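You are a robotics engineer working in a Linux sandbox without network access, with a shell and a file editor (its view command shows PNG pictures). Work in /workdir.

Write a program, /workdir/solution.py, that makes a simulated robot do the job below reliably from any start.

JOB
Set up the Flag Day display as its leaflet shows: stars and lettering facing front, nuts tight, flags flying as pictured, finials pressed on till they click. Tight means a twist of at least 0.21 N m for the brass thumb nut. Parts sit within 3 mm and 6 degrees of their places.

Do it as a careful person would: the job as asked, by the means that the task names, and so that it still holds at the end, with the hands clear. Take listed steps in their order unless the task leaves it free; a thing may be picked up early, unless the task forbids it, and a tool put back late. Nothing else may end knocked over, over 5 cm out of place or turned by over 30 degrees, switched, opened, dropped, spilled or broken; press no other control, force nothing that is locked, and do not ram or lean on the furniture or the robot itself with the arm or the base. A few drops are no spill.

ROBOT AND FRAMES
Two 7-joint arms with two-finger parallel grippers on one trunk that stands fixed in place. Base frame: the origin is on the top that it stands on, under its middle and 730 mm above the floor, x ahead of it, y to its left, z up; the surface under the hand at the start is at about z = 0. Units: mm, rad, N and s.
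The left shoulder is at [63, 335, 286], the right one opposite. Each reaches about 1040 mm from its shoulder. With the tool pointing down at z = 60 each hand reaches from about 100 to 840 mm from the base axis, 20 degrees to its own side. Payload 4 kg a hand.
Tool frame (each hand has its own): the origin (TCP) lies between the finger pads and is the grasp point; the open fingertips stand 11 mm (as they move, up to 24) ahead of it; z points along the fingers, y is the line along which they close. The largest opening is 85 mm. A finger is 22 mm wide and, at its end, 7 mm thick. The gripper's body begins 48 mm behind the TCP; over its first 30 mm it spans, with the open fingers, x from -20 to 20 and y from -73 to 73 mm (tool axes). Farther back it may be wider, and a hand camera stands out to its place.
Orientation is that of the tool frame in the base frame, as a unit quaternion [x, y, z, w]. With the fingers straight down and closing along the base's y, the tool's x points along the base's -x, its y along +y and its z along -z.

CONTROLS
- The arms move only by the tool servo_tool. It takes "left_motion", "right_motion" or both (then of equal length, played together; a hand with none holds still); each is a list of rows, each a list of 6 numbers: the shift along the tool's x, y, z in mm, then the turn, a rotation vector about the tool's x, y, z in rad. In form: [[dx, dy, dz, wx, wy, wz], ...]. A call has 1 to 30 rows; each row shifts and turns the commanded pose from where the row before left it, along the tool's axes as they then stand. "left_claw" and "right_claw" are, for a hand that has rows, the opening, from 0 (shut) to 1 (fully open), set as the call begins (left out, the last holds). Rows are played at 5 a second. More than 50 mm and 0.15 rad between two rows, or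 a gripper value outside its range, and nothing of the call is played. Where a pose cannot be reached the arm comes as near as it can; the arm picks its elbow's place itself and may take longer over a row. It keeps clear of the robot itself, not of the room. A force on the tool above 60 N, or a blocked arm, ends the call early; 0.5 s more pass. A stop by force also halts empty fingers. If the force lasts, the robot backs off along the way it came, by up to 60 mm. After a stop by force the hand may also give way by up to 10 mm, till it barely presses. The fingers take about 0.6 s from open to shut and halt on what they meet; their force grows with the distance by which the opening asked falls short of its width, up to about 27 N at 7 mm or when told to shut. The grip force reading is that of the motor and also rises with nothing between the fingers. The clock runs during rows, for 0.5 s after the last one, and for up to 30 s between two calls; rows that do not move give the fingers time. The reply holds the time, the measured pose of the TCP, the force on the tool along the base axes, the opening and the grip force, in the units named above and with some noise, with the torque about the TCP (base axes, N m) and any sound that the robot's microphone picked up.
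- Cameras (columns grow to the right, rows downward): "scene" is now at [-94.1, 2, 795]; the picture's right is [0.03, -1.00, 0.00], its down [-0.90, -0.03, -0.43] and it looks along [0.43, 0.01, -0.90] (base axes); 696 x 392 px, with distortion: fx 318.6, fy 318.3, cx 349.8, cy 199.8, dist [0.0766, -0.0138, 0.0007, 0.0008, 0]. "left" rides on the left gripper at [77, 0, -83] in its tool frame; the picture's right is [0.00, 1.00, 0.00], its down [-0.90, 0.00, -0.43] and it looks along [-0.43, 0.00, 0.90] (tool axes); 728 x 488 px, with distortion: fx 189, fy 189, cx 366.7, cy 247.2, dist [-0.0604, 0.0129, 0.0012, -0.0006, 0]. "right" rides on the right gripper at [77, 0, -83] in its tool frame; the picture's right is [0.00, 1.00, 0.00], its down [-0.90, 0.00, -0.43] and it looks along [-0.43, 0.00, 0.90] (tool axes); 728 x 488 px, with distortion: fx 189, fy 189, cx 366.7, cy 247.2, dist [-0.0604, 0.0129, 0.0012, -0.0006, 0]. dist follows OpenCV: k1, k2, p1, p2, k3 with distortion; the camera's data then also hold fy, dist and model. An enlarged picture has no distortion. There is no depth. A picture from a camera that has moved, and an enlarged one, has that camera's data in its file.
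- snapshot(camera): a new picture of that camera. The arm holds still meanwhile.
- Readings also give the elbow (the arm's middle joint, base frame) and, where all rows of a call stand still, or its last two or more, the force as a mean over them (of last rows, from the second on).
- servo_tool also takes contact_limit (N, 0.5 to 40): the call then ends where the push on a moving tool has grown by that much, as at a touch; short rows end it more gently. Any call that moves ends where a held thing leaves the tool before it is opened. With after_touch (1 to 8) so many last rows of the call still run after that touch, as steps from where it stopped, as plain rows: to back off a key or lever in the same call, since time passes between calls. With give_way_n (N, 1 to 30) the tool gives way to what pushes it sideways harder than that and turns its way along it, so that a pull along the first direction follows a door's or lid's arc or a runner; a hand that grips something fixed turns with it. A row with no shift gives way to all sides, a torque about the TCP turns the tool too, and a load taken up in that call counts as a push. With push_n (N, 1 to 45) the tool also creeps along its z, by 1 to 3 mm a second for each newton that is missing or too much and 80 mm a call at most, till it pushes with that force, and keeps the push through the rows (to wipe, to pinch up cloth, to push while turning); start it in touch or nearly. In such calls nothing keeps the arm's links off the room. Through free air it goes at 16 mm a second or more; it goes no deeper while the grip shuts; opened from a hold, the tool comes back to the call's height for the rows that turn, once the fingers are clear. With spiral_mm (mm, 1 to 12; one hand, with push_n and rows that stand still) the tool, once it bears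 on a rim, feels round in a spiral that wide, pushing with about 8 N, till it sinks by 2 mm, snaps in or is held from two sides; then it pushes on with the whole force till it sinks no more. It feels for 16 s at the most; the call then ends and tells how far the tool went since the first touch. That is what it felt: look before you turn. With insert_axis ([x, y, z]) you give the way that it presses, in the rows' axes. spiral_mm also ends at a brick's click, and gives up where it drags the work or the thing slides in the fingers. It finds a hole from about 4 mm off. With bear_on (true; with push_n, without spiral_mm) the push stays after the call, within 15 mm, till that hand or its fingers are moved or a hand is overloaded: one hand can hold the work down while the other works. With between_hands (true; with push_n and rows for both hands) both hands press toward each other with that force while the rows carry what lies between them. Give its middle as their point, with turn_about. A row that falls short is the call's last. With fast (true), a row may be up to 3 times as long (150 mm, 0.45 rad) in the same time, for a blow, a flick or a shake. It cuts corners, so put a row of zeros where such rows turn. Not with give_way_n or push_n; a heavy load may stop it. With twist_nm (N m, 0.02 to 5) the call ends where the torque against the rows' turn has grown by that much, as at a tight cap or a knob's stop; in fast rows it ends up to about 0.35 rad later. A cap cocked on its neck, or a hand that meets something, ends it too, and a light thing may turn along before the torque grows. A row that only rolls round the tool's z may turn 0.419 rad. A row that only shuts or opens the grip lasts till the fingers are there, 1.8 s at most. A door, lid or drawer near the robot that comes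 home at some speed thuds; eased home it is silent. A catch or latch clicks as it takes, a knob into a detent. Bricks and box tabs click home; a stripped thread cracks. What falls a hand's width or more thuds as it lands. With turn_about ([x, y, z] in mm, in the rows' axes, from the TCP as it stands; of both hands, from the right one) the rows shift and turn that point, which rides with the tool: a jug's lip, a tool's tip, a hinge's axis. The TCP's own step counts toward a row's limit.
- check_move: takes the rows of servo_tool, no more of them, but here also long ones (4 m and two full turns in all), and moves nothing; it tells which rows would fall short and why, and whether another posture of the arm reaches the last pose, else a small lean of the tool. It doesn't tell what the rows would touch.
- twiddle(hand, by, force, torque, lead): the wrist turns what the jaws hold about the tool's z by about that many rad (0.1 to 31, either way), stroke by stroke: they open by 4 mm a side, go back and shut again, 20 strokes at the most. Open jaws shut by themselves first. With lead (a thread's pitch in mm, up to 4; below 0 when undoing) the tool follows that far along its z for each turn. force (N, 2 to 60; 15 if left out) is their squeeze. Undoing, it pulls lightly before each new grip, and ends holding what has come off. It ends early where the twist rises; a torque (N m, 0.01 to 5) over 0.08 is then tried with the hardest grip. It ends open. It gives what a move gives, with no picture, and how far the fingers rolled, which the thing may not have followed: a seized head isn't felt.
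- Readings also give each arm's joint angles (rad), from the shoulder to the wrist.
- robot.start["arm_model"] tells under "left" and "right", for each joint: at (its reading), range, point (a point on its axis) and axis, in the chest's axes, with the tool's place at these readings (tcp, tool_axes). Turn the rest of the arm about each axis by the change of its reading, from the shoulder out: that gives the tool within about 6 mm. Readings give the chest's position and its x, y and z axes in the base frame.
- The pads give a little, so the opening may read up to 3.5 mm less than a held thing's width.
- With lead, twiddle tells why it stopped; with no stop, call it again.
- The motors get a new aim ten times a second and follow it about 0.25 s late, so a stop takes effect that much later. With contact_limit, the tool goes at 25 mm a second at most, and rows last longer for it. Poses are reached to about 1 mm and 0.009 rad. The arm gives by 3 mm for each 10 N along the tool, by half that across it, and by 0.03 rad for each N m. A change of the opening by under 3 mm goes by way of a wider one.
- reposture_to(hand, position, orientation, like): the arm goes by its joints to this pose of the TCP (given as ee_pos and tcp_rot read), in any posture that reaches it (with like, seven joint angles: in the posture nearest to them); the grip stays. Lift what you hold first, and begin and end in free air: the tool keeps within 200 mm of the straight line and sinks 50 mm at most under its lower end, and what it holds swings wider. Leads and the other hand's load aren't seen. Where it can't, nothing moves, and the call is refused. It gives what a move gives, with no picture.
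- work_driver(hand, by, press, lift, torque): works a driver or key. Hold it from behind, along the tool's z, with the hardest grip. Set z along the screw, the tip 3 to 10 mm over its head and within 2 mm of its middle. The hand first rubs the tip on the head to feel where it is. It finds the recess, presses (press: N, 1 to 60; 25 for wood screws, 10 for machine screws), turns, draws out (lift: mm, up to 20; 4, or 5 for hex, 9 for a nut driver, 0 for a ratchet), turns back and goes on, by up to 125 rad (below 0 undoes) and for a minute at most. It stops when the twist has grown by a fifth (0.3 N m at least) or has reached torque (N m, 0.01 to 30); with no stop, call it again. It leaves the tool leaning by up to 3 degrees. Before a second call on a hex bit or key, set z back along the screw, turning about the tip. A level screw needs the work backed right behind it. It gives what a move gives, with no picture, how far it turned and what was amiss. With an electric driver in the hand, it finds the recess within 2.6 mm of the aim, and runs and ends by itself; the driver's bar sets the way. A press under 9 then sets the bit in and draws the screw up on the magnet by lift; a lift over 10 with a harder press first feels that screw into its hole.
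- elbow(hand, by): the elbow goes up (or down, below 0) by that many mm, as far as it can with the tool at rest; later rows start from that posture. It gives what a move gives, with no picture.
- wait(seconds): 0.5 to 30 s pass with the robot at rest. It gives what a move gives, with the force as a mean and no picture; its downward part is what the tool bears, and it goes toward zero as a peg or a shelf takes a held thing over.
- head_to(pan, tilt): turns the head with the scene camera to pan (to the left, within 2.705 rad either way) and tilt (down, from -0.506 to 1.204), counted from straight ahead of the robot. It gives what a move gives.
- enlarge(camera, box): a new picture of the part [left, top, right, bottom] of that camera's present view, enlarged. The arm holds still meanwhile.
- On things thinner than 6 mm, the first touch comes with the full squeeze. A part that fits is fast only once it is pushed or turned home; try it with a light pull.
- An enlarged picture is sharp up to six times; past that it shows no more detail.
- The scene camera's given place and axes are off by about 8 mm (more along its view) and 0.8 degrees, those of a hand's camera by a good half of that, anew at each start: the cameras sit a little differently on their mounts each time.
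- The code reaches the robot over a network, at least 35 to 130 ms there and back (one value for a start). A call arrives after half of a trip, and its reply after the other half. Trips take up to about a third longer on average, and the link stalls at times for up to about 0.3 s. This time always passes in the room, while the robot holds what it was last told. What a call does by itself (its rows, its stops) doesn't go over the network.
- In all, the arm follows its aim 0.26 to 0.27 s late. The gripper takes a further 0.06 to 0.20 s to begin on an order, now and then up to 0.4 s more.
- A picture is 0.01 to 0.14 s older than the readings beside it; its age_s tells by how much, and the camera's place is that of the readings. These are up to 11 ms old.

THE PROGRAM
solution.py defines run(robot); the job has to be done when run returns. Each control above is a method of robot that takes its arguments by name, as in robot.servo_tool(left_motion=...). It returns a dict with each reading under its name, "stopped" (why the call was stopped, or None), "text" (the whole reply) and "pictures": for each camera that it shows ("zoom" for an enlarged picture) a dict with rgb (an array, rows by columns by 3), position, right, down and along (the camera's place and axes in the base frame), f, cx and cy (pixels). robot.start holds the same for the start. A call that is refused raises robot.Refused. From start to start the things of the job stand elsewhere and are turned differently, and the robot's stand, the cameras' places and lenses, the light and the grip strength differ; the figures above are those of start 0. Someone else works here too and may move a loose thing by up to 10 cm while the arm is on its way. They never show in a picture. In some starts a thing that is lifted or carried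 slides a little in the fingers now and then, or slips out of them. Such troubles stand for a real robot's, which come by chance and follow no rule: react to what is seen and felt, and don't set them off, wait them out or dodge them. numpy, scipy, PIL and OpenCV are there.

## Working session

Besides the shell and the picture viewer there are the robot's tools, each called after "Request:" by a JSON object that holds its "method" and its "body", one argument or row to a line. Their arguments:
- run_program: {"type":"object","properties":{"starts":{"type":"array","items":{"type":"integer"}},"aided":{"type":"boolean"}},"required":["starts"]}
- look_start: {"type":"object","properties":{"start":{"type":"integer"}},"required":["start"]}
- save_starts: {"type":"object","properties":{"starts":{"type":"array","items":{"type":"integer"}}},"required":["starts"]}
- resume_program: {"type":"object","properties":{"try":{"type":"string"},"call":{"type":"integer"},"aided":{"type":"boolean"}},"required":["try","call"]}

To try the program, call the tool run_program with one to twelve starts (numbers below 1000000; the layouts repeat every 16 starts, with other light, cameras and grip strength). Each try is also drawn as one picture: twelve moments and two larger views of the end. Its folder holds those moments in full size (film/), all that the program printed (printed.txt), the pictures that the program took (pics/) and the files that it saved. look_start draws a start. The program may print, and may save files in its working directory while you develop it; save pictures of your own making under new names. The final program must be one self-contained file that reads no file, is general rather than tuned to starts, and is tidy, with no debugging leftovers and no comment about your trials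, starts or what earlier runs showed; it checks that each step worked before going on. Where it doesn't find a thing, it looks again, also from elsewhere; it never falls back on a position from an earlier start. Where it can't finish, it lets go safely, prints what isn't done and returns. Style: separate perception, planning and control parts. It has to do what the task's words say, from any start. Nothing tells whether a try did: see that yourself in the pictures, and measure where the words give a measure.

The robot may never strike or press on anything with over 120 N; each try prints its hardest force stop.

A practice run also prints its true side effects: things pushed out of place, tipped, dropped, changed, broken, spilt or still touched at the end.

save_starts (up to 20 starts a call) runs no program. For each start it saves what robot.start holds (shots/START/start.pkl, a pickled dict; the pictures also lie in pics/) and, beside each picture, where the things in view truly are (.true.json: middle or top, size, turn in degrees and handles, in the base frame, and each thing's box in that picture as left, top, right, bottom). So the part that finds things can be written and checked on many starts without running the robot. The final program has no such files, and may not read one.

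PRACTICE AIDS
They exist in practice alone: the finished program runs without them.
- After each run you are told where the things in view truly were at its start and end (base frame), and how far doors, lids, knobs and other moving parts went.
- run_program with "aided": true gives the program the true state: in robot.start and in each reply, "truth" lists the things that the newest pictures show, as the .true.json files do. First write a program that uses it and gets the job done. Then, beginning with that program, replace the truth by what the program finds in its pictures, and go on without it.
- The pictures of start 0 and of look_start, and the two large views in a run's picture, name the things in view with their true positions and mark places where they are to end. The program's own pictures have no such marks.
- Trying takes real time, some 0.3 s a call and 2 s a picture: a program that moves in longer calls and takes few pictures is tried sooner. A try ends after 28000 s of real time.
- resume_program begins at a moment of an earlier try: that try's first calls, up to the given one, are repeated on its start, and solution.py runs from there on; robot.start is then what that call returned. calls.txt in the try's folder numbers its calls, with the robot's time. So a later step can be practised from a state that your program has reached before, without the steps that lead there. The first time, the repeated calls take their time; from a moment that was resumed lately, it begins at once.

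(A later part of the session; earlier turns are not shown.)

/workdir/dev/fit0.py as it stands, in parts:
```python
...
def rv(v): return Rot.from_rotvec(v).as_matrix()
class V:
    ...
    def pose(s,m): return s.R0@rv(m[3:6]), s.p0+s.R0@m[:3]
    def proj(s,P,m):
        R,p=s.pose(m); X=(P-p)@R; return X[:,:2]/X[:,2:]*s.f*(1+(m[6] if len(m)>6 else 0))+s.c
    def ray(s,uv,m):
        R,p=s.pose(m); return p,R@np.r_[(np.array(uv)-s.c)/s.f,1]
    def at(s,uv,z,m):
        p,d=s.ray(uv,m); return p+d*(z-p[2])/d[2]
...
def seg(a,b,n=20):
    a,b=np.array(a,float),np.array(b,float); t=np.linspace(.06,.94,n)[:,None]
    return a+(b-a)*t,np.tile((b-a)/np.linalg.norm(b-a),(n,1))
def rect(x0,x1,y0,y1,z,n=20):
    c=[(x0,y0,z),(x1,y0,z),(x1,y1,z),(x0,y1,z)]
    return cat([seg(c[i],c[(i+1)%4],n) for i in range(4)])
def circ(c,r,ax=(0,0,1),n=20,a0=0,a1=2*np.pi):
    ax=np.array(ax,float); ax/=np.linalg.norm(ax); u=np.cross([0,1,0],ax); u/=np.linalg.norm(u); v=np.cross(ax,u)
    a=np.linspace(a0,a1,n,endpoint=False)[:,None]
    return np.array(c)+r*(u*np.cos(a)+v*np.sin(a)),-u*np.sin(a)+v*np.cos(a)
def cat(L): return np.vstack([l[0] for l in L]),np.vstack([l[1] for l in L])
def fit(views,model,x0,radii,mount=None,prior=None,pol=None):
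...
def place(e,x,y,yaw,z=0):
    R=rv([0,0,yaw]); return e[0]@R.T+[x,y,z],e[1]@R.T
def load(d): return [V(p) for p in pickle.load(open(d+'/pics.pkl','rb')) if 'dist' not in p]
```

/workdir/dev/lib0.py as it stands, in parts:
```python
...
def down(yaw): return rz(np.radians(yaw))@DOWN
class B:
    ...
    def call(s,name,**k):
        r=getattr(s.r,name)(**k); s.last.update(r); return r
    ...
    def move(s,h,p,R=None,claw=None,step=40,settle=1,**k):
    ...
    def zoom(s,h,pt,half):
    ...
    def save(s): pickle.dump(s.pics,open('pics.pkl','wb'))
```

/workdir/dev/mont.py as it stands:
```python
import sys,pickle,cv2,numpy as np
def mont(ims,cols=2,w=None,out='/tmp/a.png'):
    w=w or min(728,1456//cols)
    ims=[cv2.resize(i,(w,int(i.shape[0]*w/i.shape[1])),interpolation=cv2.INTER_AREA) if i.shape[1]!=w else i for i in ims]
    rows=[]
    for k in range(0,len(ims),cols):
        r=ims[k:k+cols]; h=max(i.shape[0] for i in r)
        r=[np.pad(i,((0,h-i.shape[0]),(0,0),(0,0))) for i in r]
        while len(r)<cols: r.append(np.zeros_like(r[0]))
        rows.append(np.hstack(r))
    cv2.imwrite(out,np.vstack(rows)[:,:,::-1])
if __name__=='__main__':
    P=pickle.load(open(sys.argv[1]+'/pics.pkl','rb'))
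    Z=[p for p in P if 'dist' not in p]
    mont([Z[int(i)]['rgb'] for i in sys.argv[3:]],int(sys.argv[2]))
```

View /tmp/a.png

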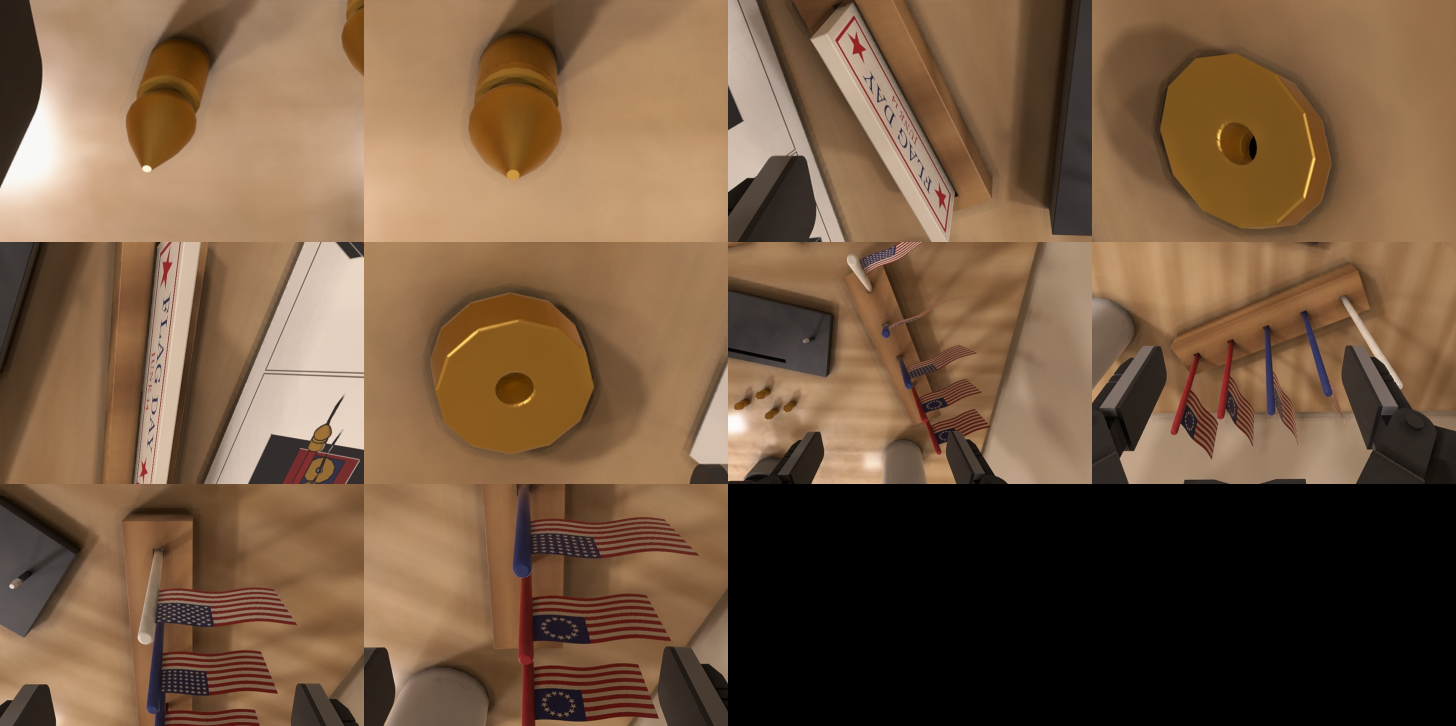

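```bash
cd /workdir/dev; cat > t4.py <<'E'
from fit0 import *; from mont import mont
np.set_printoptions(precision=2,suppress=True,linewidth=200)
vs=load('../runs/008_start0'); y=np.load('cal8.npy'); m=y[:7]; F=y[7:]
def loc(P,F): return rv([0,0,F[2]]).T@(P-[F[0],F[1],0])
x,_=fit(vs[:4],lambda x,c,k:place(rect(x[0],x[1],x[2],x[3],16),*F),[-51,51,-43.3,-36.7],[4,3,3],mount=m); print('slot',x)
def sil(c,a,b,r):
    a,b=np.array(a,float),np.array(b,float); ax=(b-a)/np.linalg.norm(b-a); d=c-a; d-=ax*(d@ax); L=np.linalg.norm(d); d/=L; s=np.cross(ax,d)
    return cat([seg(a+r*(d*r/L+g*s*np.sqrt(1-(r/L)**2)),b+r*(d*r/L+g*s*np.sqrt(1-(r/L)**2)),8) for g in(1,-1)])
for sx in(97,-97):
    x,_=fit(vs[:4],lambda x,c,k:place(sil(loc(c,F),[x[0],x[1],43],[x[0],x[1],52],x[2]),*F),[sx,11.5,3],[5,3,3],mount=m); print('stud',x)
x,i1=fit(vs[4:5],lambda x,c,k:place(cat([rect(-116,116,-29,29,12),circ([x[3],x[4],12],x[5]),circ([x[6],x[7],12],x[5])]),*x[:3]),[265.5,150,np.radians(-8),97,0,3.6,-97,0],[10,6,3,3],mount=m); print('plinth',x)
A=[235.5,265,np.radians(169)]
def ears(x,c,k): return place(cat([circ([x[3],0,x[4]],x[5]),circ([-x[3],0,x[4]],x[5])]),*x[:3])
x,_=fit(vs[5:9],ears,A+[97.5,12,3.6],[8,5,3,3],mount=m); print('ears',x); A=x[:3]
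def ear2(x,c,k): return place(cat([seg([s*112,-x[0],x[1]],[s*112,x[0],x[1]],8) for s in(1,-1)]+[seg([s*70,t*x[0],x[1]],[s*110,t*x[0],x[1]],8) for s in(1,-1) for t in(1,-1)]),*A)
x,_=fit(vs[5:9],ear2,[20,12],[8,5,3,3],mount=m); print('ear',x)
def dome(x,c,k): return place(cat([(lambda e:(e[0][:,[0,2,1]]+[0,t*x[0],x[1]],e[1][:,[0,2,1]]))(circ([0,0,0],x[2],n=20,a0=.5,a1=2.7)) for t in(1,-1)]),*A)
x,_=fit(vs[5:9],dome,[27,0,64],[8,5,3,3],mount=m); print('dome',x)
out=[]
for a,yy in[(0,15),(22,0),(-22,0),(44,-15),(-44,-15)]:
    def hole(x,c,k):
        ax=np.array([np.sin(np.radians(x[0])),0,np.cos(np.radians(x[0]))]); return place(circ(ax*x[2]+[0,x[1],0],x[3],ax),*A)
    V_=[vs[6],vs[7],vs[8]] if abs(a)<30 else [vs[6]]+([vs[7],vs[8]] if a>0 else [vs[8]])
    x,ims=fit(V_,hole,[a,yy,62.5,4.3],[6,4,3,3],mount=m); print('hole',x); out+=[ims[0]]
mont([v.rgb for v in vs[5:9]],2)
E
python3 t4.py | paste - -
```

```text
median res 0.1324911231330811 inl 1.0	slot [-50.58  50.57 -43.34 -36.73]
median res 0.10554311841618194 inl 0.859375	stud [98.22 12.17  2.92]
median res 0.12223464011508689 inl 0.828125	stud [-97.92  12.11   3.05]
median res 0.1200878903212977 inl 0.6666666666666666	plinth [265.05 150.46  -0.14  98.14   0.17   3.66 -96.65   0.34]
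median res 0.11854744002557069 inl 1.0	ears [235.95 264.72   2.95  98.07  12.66   3.67]
median res 0.15870684415341288 inl 0.9423076923076923	ear [17.97 12.38]
median res 0.1854107958803067 inl 0.9681528662420382	dome [26.97 -1.34 63.94]
median res 0.2583774896187162 inl 0.8166666666666667	hole [-0.04 15.08 61.27  4.22]
median res 0.3984209375669102 inl 0.7833333333333333	hole [22.29  0.   61.47  4.15]
median res 0.7821340196219936 inl 0.5833333333333334	hole [-21.86   0.01  62.8    4.82]
median res 0.3489483091607551 inl 0.8166666666666667	hole [ 42.76 -15.77  63.16   3.89]
median res 0.1871094186204308 inl 0.975	hole [-44.69 -14.81  62.     4.22]
```

View /tmp/a.png

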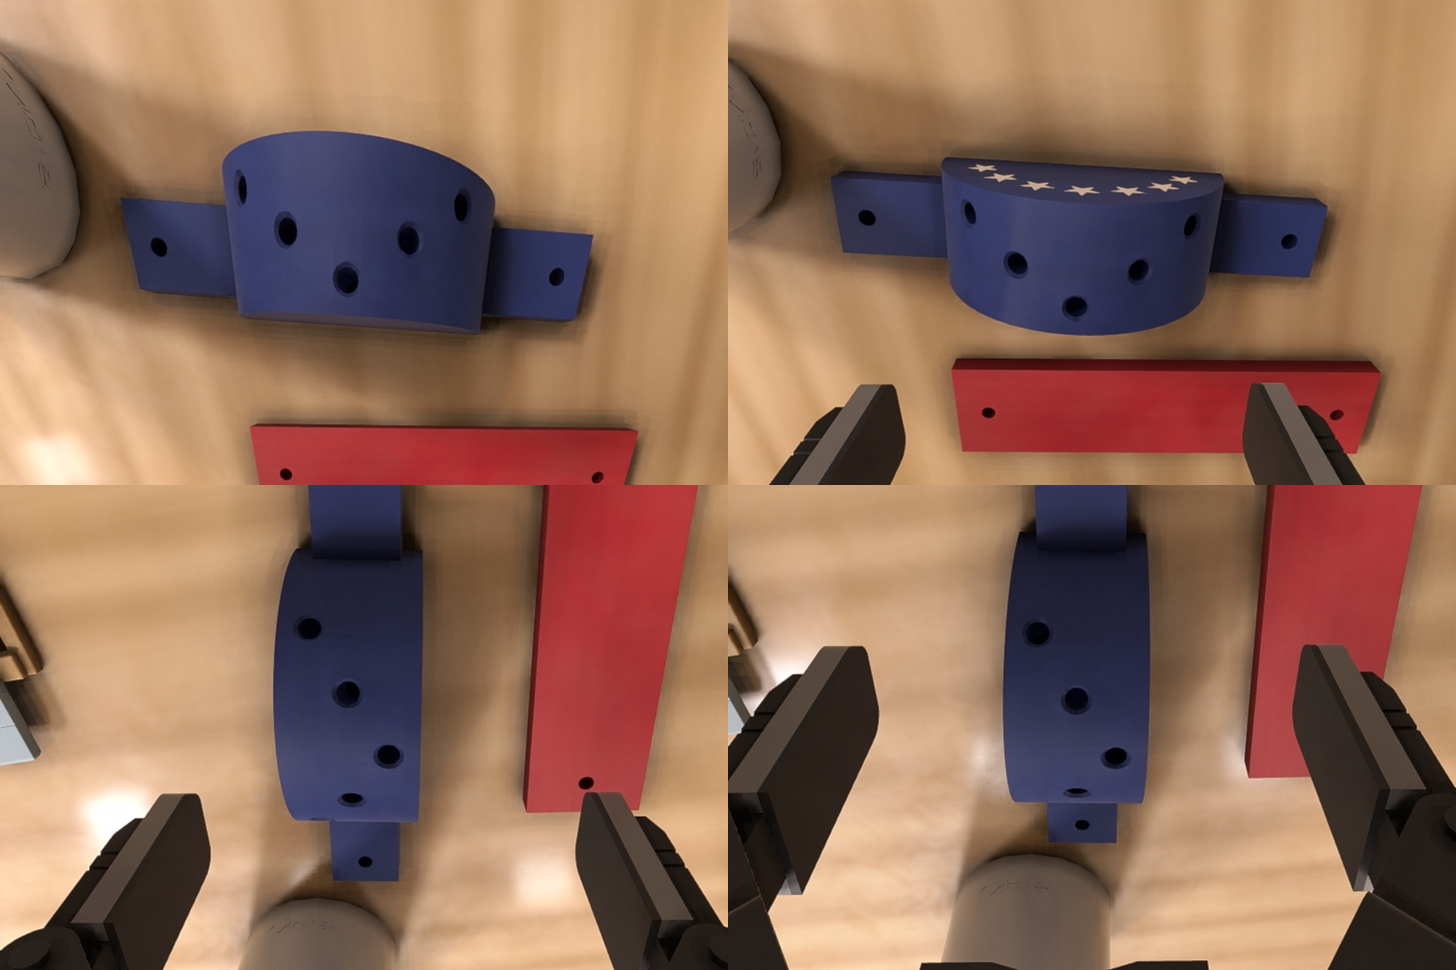

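```bash
cd /workdir/dev; cat > t5.py <<'E'
from fit0 import *; from mont import mont
np.set_printoptions(precision=2,suppress=True,linewidth=200)
vs=load('../runs/008_start0'); y=np.load('cal8.npy'); m=y[:7]; F=y[7:]
for v in vs: v.p0=v.tcp[0]+v.tcp[1]@[77,0,-83]
def loc(P,F): return rv([0,0,F[2]]).T@(P-[F[0],F[1],0])
def mod(x,c,k):
    if k<4: return place(cat([rect(-125,125,-55,55,x[10]),rect(-50.6,50.6,-43.3,-36.7,x[10],8)]),*x[7:10])
    if k==4: return place(cat([rect(-116,116,-29,29,12),circ([98,0,12],3.65),circ([-98,0,12],3.65)]),*x[11:14])
    return place(cat([(lambda e:(e[0][:,[0,2,1]]+[0,t*27,0],e[1][:,[0,2,1]]))(circ([0,0,0],64,n=20,a0=.5,a1=2.7)) for t in(1,-1)]+[circ([98,0,x[17]],3.65),circ([-98,0,x[17]],3.65)]),*x[14:17])
x,_=fit(vs[:9],mod,np.r_[4.9,-1.3,-7.5,-.0035,.0095,.001,0,347.7,-68.1,-1.788,17.5,264.5,151,-.14,235,265.3,2.95,14],[5,4,3,3,3],prior=lambda x:np.array([x[6]*1e4])); print(x); m=x[:7]; np.save('cal8b.npy',x)
def tri(obs):
    A=0;b=0
    for v,uv in obs:
        p,d=v.ray(uv,m); d=d/np.linalg.norm(d); Q=np.eye(3)-np.outer(d,d); A=A+Q; b=b+Q@p
    return np.linalg.solve(A,b)
# rectify onto vertical plane through axis, facing the camera
def rect_img(v,o,ex,ez,xr,zr,s):
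    X,Z=np.meshgrid(np.arange(*xr,s),np.arange(zr[1],zr[0],-s)); P=o+X[...,None]*ex+Z[...,None]*ez
    uv=v.proj(P.reshape(-1,3),m).reshape(*X.shape,2).astype(np.float32); return cv2.remap(v.rgb,uv[...,0],uv[...,1],cv2.INTER_LINEAR)
tip=vs[10].at((2*(513-364),2*174),34,m); print('tip',tip,tri([(vs[9],(294,337)),(vs[10],(298,348))]), vs[10].pose(m)[1]-tip)
# finial: rings
def ring(z,r,a0,a1):
    def f(x,c,k):
        az=np.arctan2(c[1]-tip[1],c[0]-tip[0]); return place(cat([circ([0,0,x[0]],x[1],a0=a0,a1=a1),circ([0,0,x[0]],x[1],a0=-a1,a1=-a0)]),tip[0],tip[1],az)
    x,im=fit(vs[9:11],f,[z,r],[8,4,3,3],mount=m); print('ring',x); return im[1]
ims=[ring(0,7,0,1.2),ring(13,7,0,1.3),ring(20,8,0.3,1.6)]
v=vs[10]; c=v.pose(m)[1]; d=(c-tip)*[1,1,0]; d/=np.linalg.norm(d)
# staffs
for n,a,b in [('white',(858-728,259-242),(1400-1092,386-242))]:
    print(n,tri([(vs[15],(2*(853-728),2*(259-242))),(vs[16],(2*(1400-1092),2*(386-242))),(vs[17],(2*145,2*(638-484)))]))
print('white base',tri([(vs[15],(2*(867-728),2*(289-242))),(vs[16],(2*(1345-1092),2*(297-242))),(vs[17],(2*159,2*(552-484)))]))
w=tri([(vs[15],(2*(853-728),2*(259-242))),(vs[17],(2*145,2*(638-484)))]); w[2]=0
ex=rv([0,0,np.radians(-66)])[:,0]
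a=rect_img(vs[17],w,ex,np.array([0,0,1.]),(-40,100),(90,200),.25)
for z in range(90,200,10): cv2.line(a,(0,(200-z)*4),(20,(200-z)*4),(0,255,0)); cv2.putText(a,str(z),(22,(200-z)*4+4),0,.4,(0,255,0))
for xx in range(-40,100,10): cv2.line(a,((xx+40)*4,0),((xx+40)*4,10),(0,255,0))
mont([ims[0][:,120:480],ims[1][:,120:480],ims[2][:,120:480],a],4)
x,_=fit([vs[12],vs[14]],lambda x,c,k:cat([circ([x[0],x[1],x[2]],x[3])]),[*vs[14].at((2*(515-364),2*(389-242)),14,m),3.5],[8,4,3],mount=m); print('nut hole',x)
print('nut corners',[np.linalg.norm(vs[14].at((2*(u-364),2*(v_-242)),14,m)-x[:3]) for u,v_ in[(594,386),(519,454),(435,392),(514,320)]])
E
python3 t5.py | grep -v median
```

```text
[  4.7   -0.76  -7.31  -0.     0.01   0.    -0.   347.66 -68.12  -1.79  17.35 264.63 151.02  -0.15 235.13 265.2    2.95  14.27]
tip [205.68   5.65  34.  ] [205.74   5.53  34.3 ] [ 84.38  -4.44 115.5 ]
ring [-0.57  7.21]
ring [13.49  7.52]
ring [19.4   7.84]
white [ 414.33 -275.98  189.79]
white base [ 412.31 -268.79   36.17]
nut hole [ 487.29 -168.88   14.62    3.34]
nut corners [np.float64(14.281835588834806), np.float64(14.510082843674187), np.float64(13.876518181467562), np.float64(13.541725772857689)]
```

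View /tmp/a.png

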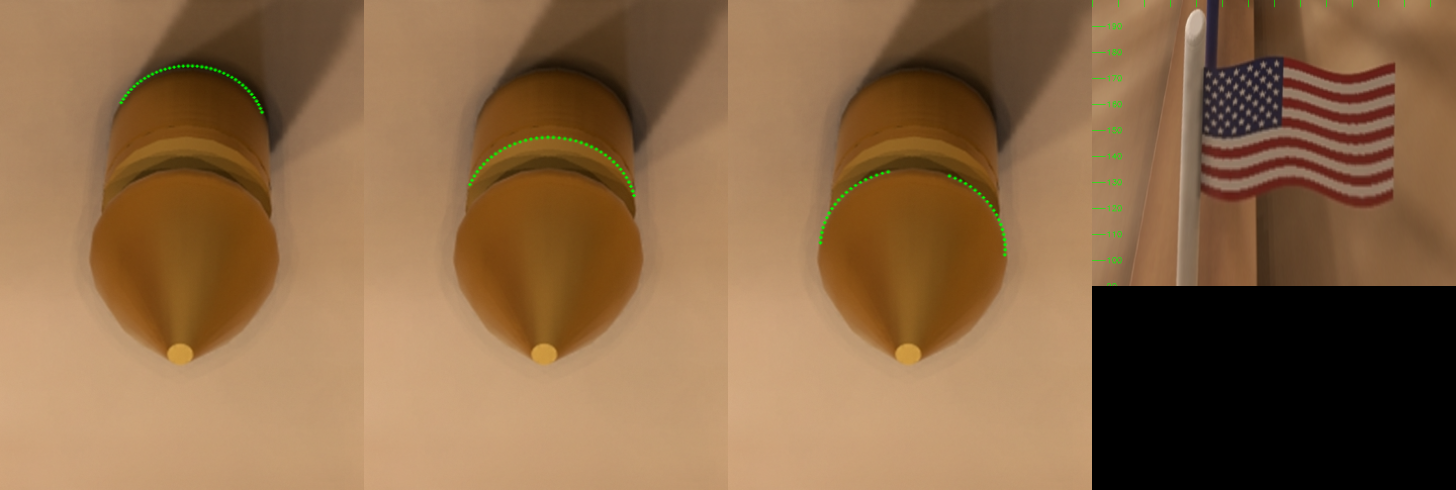

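```bash
cd /workdir/dev; cat > t6.py <<'E'
import pickle,json,cv2,numpy as np,collections
np.set_printoptions(precision=2,suppress=True,linewidth=200)
D=collections.defaultdict(list)
for i in range(16):
    s=pickle.load(open(f'../shots/{i}/start.pkl','rb'))
    for cam in('scene','left'):
        c=s['pictures'][cam]; im=c['rgb'].astype(float)+3
        def pr(P):
            X=(np.array(P,float).reshape(-1,3)-c['position'])@np.c_[c['right'],c['down'],c['along']]
            return cv2.projectPoints(X,np.zeros(3),np.zeros(3),np.array([[c['f'],0,c['cx']],[0,c['fy'],c['cy']],[0,0,1]]),c['dist'])[0].reshape(-1,2).round().astype(int)
        T=json.load(open(f'../shots/{i}/pics/000_{cam}.true.json'))['things']
        g=pr([[x,y,0] for x in range(150,500,10) for y in range(-200,200,10)]); g=g[(g>=0).all(1)&(g[:,0]<im.shape[1])&(g[:,1]<im.shape[0])]
        px=im[g[:,1],g[:,0]]; L=np.log(px/px[:,1:2]); w=px[(L[:,0]>.1)&(L[:,0]<.6)&(L[:,2]<-.15)]; ref=np.median(w,0)
        D['ref'+cam].append(np.r_[np.log(ref/ref[1])[[0,2]],ref[1]])
        N=np.log(im/ref); f=np.dstack([N[...,0]-N[...,1],N[...,2]-N[...,1],N[...,1]])
        n=np.log(w/ref); D['table lo'].append(np.percentile(n[:,2]-n[:,1],[2,50,98]))
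        for t in T:
            l,tp,r,b=t['box']; p=f[max(tp,0):b+1,max(l,0):r+1].reshape(-1,3)
            if len(p)<30 or 'tin' in t['name'] or tp<=0: continue
            key={'cast iron foot':-p[:,2],'red plinth':p[:,0],'starred arch':p[:,1],'flag day plaque':p[:,2]}.get(t['name'],-p[:,1])
            o=np.argsort(-key); D[t['name']+' '+cam].append(np.median(p[o[len(o)//12:len(o)//5]],0))
for k,v in sorted(D.items()): v=np.array(v); print(k.ljust(24),np.percentile(v,3,0),np.median(v,0),np.percentile(v,97,0))
P=pickle.load(open('../runs/008_start0/pics.pkl','rb')); Z=[p for p in P if 'dist' not in p]
ref=np.median(Z[10]['rgb'][300:,:200].reshape(-1,3),0)+3
for n,k,u,v in [('fin',10,298,250),('fin',10,250,250),('fin',10,300,110),('finshadow',10,340,50),('nut',14,360,300),('nutside',14,300,130),('plaque',11,260,200),('white',17,298,260),('blue',17,310,400),('red',18,324,260),('rack',17,340,130),('leaflet',13,600,330),('arch',7,350,250),('plinth',4,364,244),('foot',0,200,300)]:
    p=np.log((Z[k]['rgb'][v-2:v+3,u-2:u+3].reshape(-1,3).mean(0)+3)/ref); print(n,np.array([p[0]-p[1],p[2]-p[1],p[1]]),end='; ')
E
python3 t6.py
```

```text
Traceback (most recent call last):
  File "/workdir/dev/t6.py", line 18, in <module>
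    l,tp,r,b=t['box']; p=f[max(tp,0):b+1,max(l,0):r+1].reshape(-1,3)
             ~^^^^^^^
KeyError: 'box'
```

```bash
cd /workdir/dev; sed -i "s/^        for t in T:/        for t in [t for t in T if 'box' in t]:/" t6.py; python3 t6.py
```

```text
brass thumb nut left     [ 0.06 -0.75 -0.5 ] [ 0.09 -0.65 -0.35] [ 0.14 -0.56 -0.16]
brass thumb nut scene    [ 0.05 -0.61 -0.53] [ 0.08 -0.56 -0.33] [ 0.11 -0.49 -0.17]
cast iron foot left      [-0.19  0.27 -1.11] [-0.17  0.31 -0.85] [-0.15  0.34 -0.8 ]
cast iron foot scene     [-0.18  0.29 -1.12] [-0.17  0.33 -0.97] [-0.14  0.34 -0.89]
flag day plaque left     [-0.18  0.18  0.15] [-0.15  0.22  0.36] [-0.11  0.26  0.59]
flag day plaque scene    [-0.17  0.21  0.19] [-0.13  0.24  0.35] [-0.1   0.25  0.56]
gilt finial left         [ 0.14 -0.91 -0.78] [ 0.19 -0.78 -0.58] [ 0.24 -0.61 -0.46]
gilt finial scene        [ 0.11 -0.78 -0.57] [ 0.16 -0.65 -0.41] [ 0.21 -0.49 -0.26]
red plinth left          [ 0.78  0.36 -1.05] [ 0.86  0.38 -0.92] [ 0.96  0.42 -0.69]
red plinth scene         [ 0.95  0.39 -1.19] [ 1.02  0.41 -1.07] [ 1.09  0.43 -0.88]
refleft                  [ 0.19 -0.38 86.4 ] [  0.27  -0.35 107.  ] [  0.33  -0.27 129.5 ]
refscene                 [ 0.19 -0.4  80.6 ] [  0.27  -0.35 102.5 ] [  0.35  -0.29 112.1 ]
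starred arch left        [-0.38  0.81 -0.91] [-0.34  0.84 -0.8 ] [-0.3   0.89 -0.67]
starred arch scene       [-0.4   0.85 -0.94] [-0.37  0.91 -0.81] [-0.35  0.93 -0.63]
table lo                 [-0.47 -0.01  0.09] [-0.29  0.    0.12] [-0.08  0.01  0.19]
fin [ 0.19 -0.77 -0.68]; fin [ 0.33 -1.02 -0.86]; fin [ 0.3  -1.03 -0.99]; finshadow [ 0.14 -0.32 -1.14]; nut [ 0.19 -0.79 -0.62]; nutside [ 0.3  -1.01 -0.89]; plaque [-0.1   0.13  0.04]; white [-0.05  0.08 -0.41]; blue [-0.14  0.66 -1.55]; red [ 0.97  0.11 -1.95]; rack [ 0.19 -0.2  -1.04]; leaflet [-0.13  0.19  0.21]; arch [-0.25  0.69 -1.01]; plinth [ 0.97  0.31 -1.1 ]; foot [-0.11  0.25 -1.12]; 
```

```bash
cd /workdir; cat > solution.py <<'E'
import sys,os; sys.path.insert(0,'/workdir/dev')
from lib0 import *; from kin0 import *
def run(robot):
    b=B(robot); K={h:Kin(robot.start['arm_model'][h],np.array(robot.start['chest position'])) for h in('left','right')}
    def go(h,p,R,q3=0):
        p=np.array(p,float); az=np.arctan2(p[1]-K[h].pt[1][1],p[0]-63)*(1 if h=='right' else -1)
        q=K[h].ik(p,R,[az,.4,0,1.6,0,1.1,0],q3)
        try: r=b.call('reposture_to',hand=h,position=p.tolist(),orientation=Rot.from_matrix(R).as_quat().tolist(),like=q.tolist())
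        except robot.Refused as e: print('refused',p,e); return
    go('left',[400,250,330],down(180)); h='right'
    go(h,[300,-150,330],down(180))
    go(h,[480,-70,190],down(180)); b.zoom(h,(482,-39,26),90)
    go(h,[300,-150,330],down(180))
    go(h,[330,-130,260],rv([.9,0,0])@down(90)); b.zoom(h,(330,250,300),500)
    go('left',[330,200,260],down(180));b.zoom(h,(330,200,340),180)
    b.move('left',[330,200,260],down(180),claw=.3);go('left',[330,200,260],down(90));b.zoom(h,(330,200,340),180)
    go('left',[330,450,330],down(90))
    b.zoom(h,(600,-50,150),500); b.zoom(h,(30,0,150),400)
    go(h,[300,-150,330],down(180))
    go(h,[330,0,200],rv([0,.5,0])@down(180)); b.zoom(h,(30,0,100),250)
    b.save()
E
```

```text
(no output)
```

Request:
{"method": "run_program", "body": {
  "starts": [0]
}}

```text
start 0: the program ran to its end; ended at 42 s after 21 calls; force stops 0; side effects: none; picture: runs/009_start0/film.png
truly, at the start (base frame, mm): cast iron foot middle [348.0, -69.0, 27.0], turned -102.0 degrees; red plinth middle [265.0, 150.0, 6.0], turned -8.0 degrees; starred arch middle [235.0, 265.0, 32.0], turned 169.0 degrees; red-staffed tin flag middle [223.0, -399.0, 84.0], turned -66.0 degrees; blue-staffed tin flag middle [326.0, -353.0, 91.0], turned -66.0 degrees; white-staffed tin flag middle [428.0, -307.0, 99.0], turned -66.0 degrees; blue-staffed tin flag middle [377.0, -330.0, 91.0], turned -66.0 degrees; red-staffed tin flag middle [274.0, -376.0, 84.0], turned -66.0 degrees; flag day plaque middle [482.0, -39.0, 26.0], turned -79.0 degrees; gilt finial middle [220.0, 73.0, 17.0], turned -150.0 degrees; gilt finial middle [184.0, -49.0, 17.0], turned 157.0 degrees; gilt finial middle [206.0, 6.0, 17.0], turned 161.0 degrees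; gilt finial middle [202.0, -91.0, 17.0], turned 179.0 degrees; gilt finial middle [230.0, -45.0, 17.0], turned -150.0 degrees; brass thumb nut middle [490.0, 74.0, 7.0], turned -176.0 degrees; brass thumb nut middle [487.0, -169.0, 7.0], turned -169.0 degrees
truly, at the end (base frame, mm): cast iron foot middle [348.0, -69.0, 27.0], turned -102.0 degrees; red plinth middle [265.0, 150.0, 6.0], turned -8.0 degrees; starred arch middle [235.0, 265.0, 32.0], turned 169.0 degrees; red-staffed tin flag middle [223.0, -399.0, 84.0], turned -66.0 degrees; blue-staffed tin flag middle [326.0, -353.0, 91.0], turned -66.0 degrees; white-staffed tin flag middle [428.0, -307.0, 99.0], turned -66.0 degrees; blue-staffed tin flag middle [377.0, -330.0, 91.0], turned -66.0 degrees; red-staffed tin flag middle [274.0, -376.0, 84.0], turned -66.0 degrees; flag day plaque middle [482.0, -39.0, 26.0], turned -79.0 degrees; gilt finial middle [220.0, 73.0, 17.0], turned -150.0 degrees; gilt finial middle [184.0, -49.0, 17.0], turned 157.0 degrees; gilt finial middle [206.0, 6.0, 17.0], turned 161.0 degrees; gilt finial middle [202.0, -91.0, 17.0], turned 179.0 degrees; gilt finial middle [230.0, -45.0, 17.0], turned -150.0 degrees; brass thumb nut middle [490.0, 74.0, 7.0], turned -176.0 degrees; brass thumb nut middle [487.0, -169.0, 7.0], turned -169.0 degrees
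move left [330. 200. 260.] err [0.1 0.2 0.7] [ 0.11 -0.11  0.11] q [0.405, 0.04, -0.042, 1.979, 0.003, 1.122, -0.45]
```

```bash
cd /workdir; python3 dev/mont.py runs/009_start0 3 0 2 3 4 5 6
```

```text
(no output)
```

View /tmp/a.png

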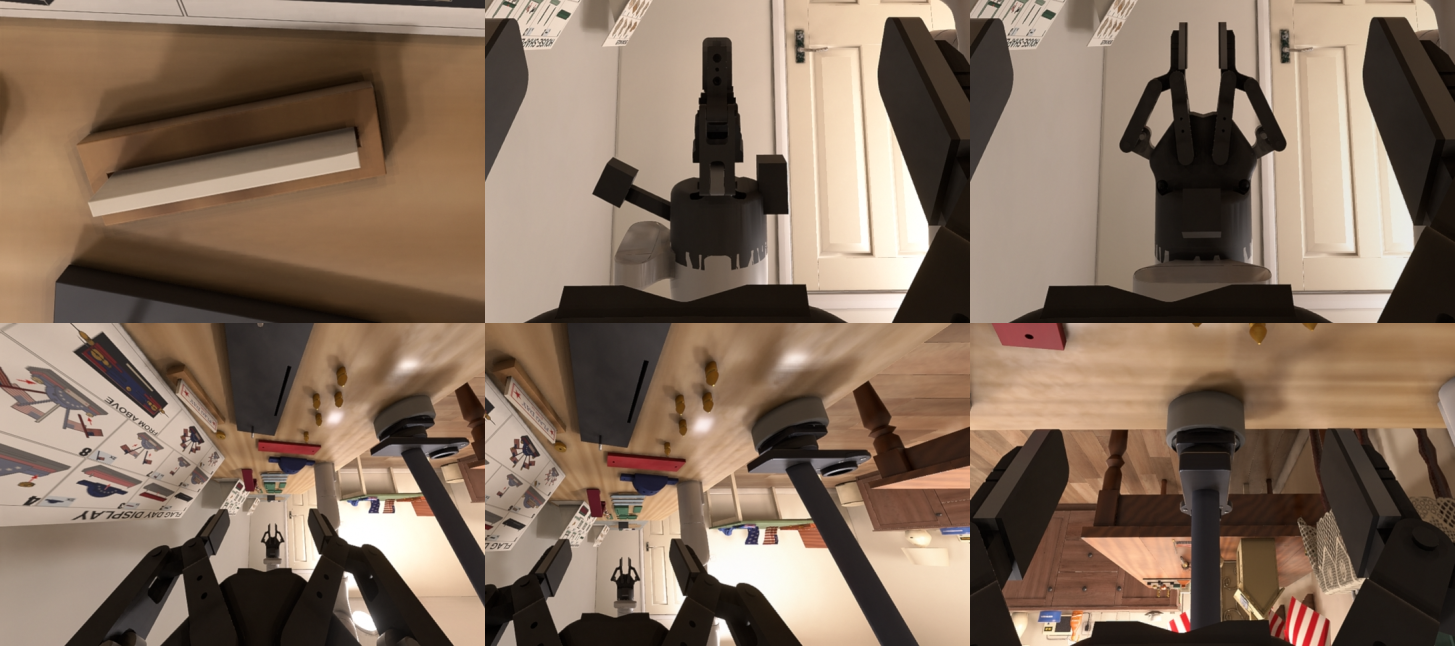

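```bash
cd /workdir/dev; cat > t7.py <<'E'
from fit0 import *
np.set_printoptions(precision=0,suppress=True,linewidth=200)
vs=load('../runs/009_start0'); m=np.load('cal8b.npy')[:7]
for v in vs: v.p0=v.tcp[0]+v.tcp[1]@[77,0,-83]
def onplane(v,uv,ax,val):
    p,d=v.ray(uv,m); return p+d*(val-p[ax])/d[ax]
def U(u,v): return ((u%485)*1.5,(v%323)*1.5)
print('side')
for uv in [(716,38),(611,158),(637,172),(593,194),(620,210),(757,155),(788,155),(788,213),(672,190),(670,250),(615,260),(632,222),(694,115),(738,115)]:
    P=onplane(vs[2],U(*uv),1,200); print((P-[330,200,260])@rv([0,0,np.pi])@np.diag([-1,1,-1]),end=' ')
print('\nfront')
for uv in [(1180,23),(1187,23),(1173,30),(1170,70),(1156,85),(1120,145),(1150,160),(1155,200),(1135,270)]:
    P=onplane(vs[3],U(*uv),1,200); print((P-[330,200,260])[[0,2]]*[1,-1],end=' ')
print('\npost',[onplane(vs[5],U(*uv),1,y) for uv,y in [((750,470),-22),((760,454),-22),((800,468),0),((900,630),0),((760,412),-25),((755,440),-25),((858,445),-25)]])
print(onplane(vs[6],U(1180,468),0,75),onplane(vs[6],U(1231,468),0,75),onplane(vs[6],U(1170,405),0,0),onplane(vs[6],U(1192,550),0,0))
P=pickle.load(open('../runs/007_start0/pics.pkl','rb')); c=P[0]
def sray(uv):
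    x=cv2.undistortPoints(np.array([[uv]],float),np.array([[c['f'],0,c['cx']],[0,c['fy'],c['cy']],[0,0,1]]),c['dist']).ravel(); return c['position'],x[0]*c['right']+x[1]*c['down']+c['along']
k=696/640
for uv in [(251,137),(377,140),(463,88),(548,340),(200,88)]:
    p,d=sray(np.array(uv)*k); print(p-d*p[2]/d[2],end=' ')
for uv,y in [((241,38),150),((389,41),-190)]:
    p,d=sray(np.array(uv)*k); print([p+d*(z-p[2])/d[2] for z in (220,250,280)])
print([onplane(vs[4],U(*uv),2,0) for uv in [(160,375),(222,457)]],[onplane(vs[4],U(*uv),1,y) for uv in [(178,513)] for y in (140,160,180)])
E
python3 t7.py
```

```text
side
[ 1. -0. 10.] [ 85.  -0. -82.] [ 64.  -0. -93.] [  98.   -0. -109.] [  76.   -0. -120.] [-31.   0. -81.] [-56.   0. -81.] [ -55.    0. -124.] [  36.   -0. -106.] [  37.   -0. -149.] [  79.   -0. -155.] [  67.   -0. -129.] [ 19.  -0. -51.] [-16.   0. -51.] 
front
[19. 23.] [13. 23.] [25. 17.] [ 27. -15.] [ 38. -27.] [ 66. -73.] [ 42. -84.] [  38. -113.] [  52. -162.] 
post [array([110., -22., 126.]), array([ 86., -22.,  95.]), array([ -8.,   0., 110.]), array([-88.,   0., 380.]), array([ 71., -25.,   7.]), array([ 92., -25.,  68.]), array([-92., -25.,  79.])]
[ 75.  25. 106.] [ 75. -26. 106.] [ 0. 48. -7.] [  0.  14. 168.]
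[553. 242.   0.] [ 540. -190.    0.] [ 782. -531.    0.] [ -49. -523.    0.] [785. 459.   0.] [array([762., 249., 220.]), array([718., 236., 250.]), array([674., 223., 280.])]
[array([ 748., -208.,  220.]), array([ 704., -197.,  250.]), array([ 661., -186.,  280.])]
[array([534., -84.,   0.]), array([555., 233.,   0.])] [array([635., 140., 247.]), array([651., 160., 246.]), array([667., 180., 246.])]
```

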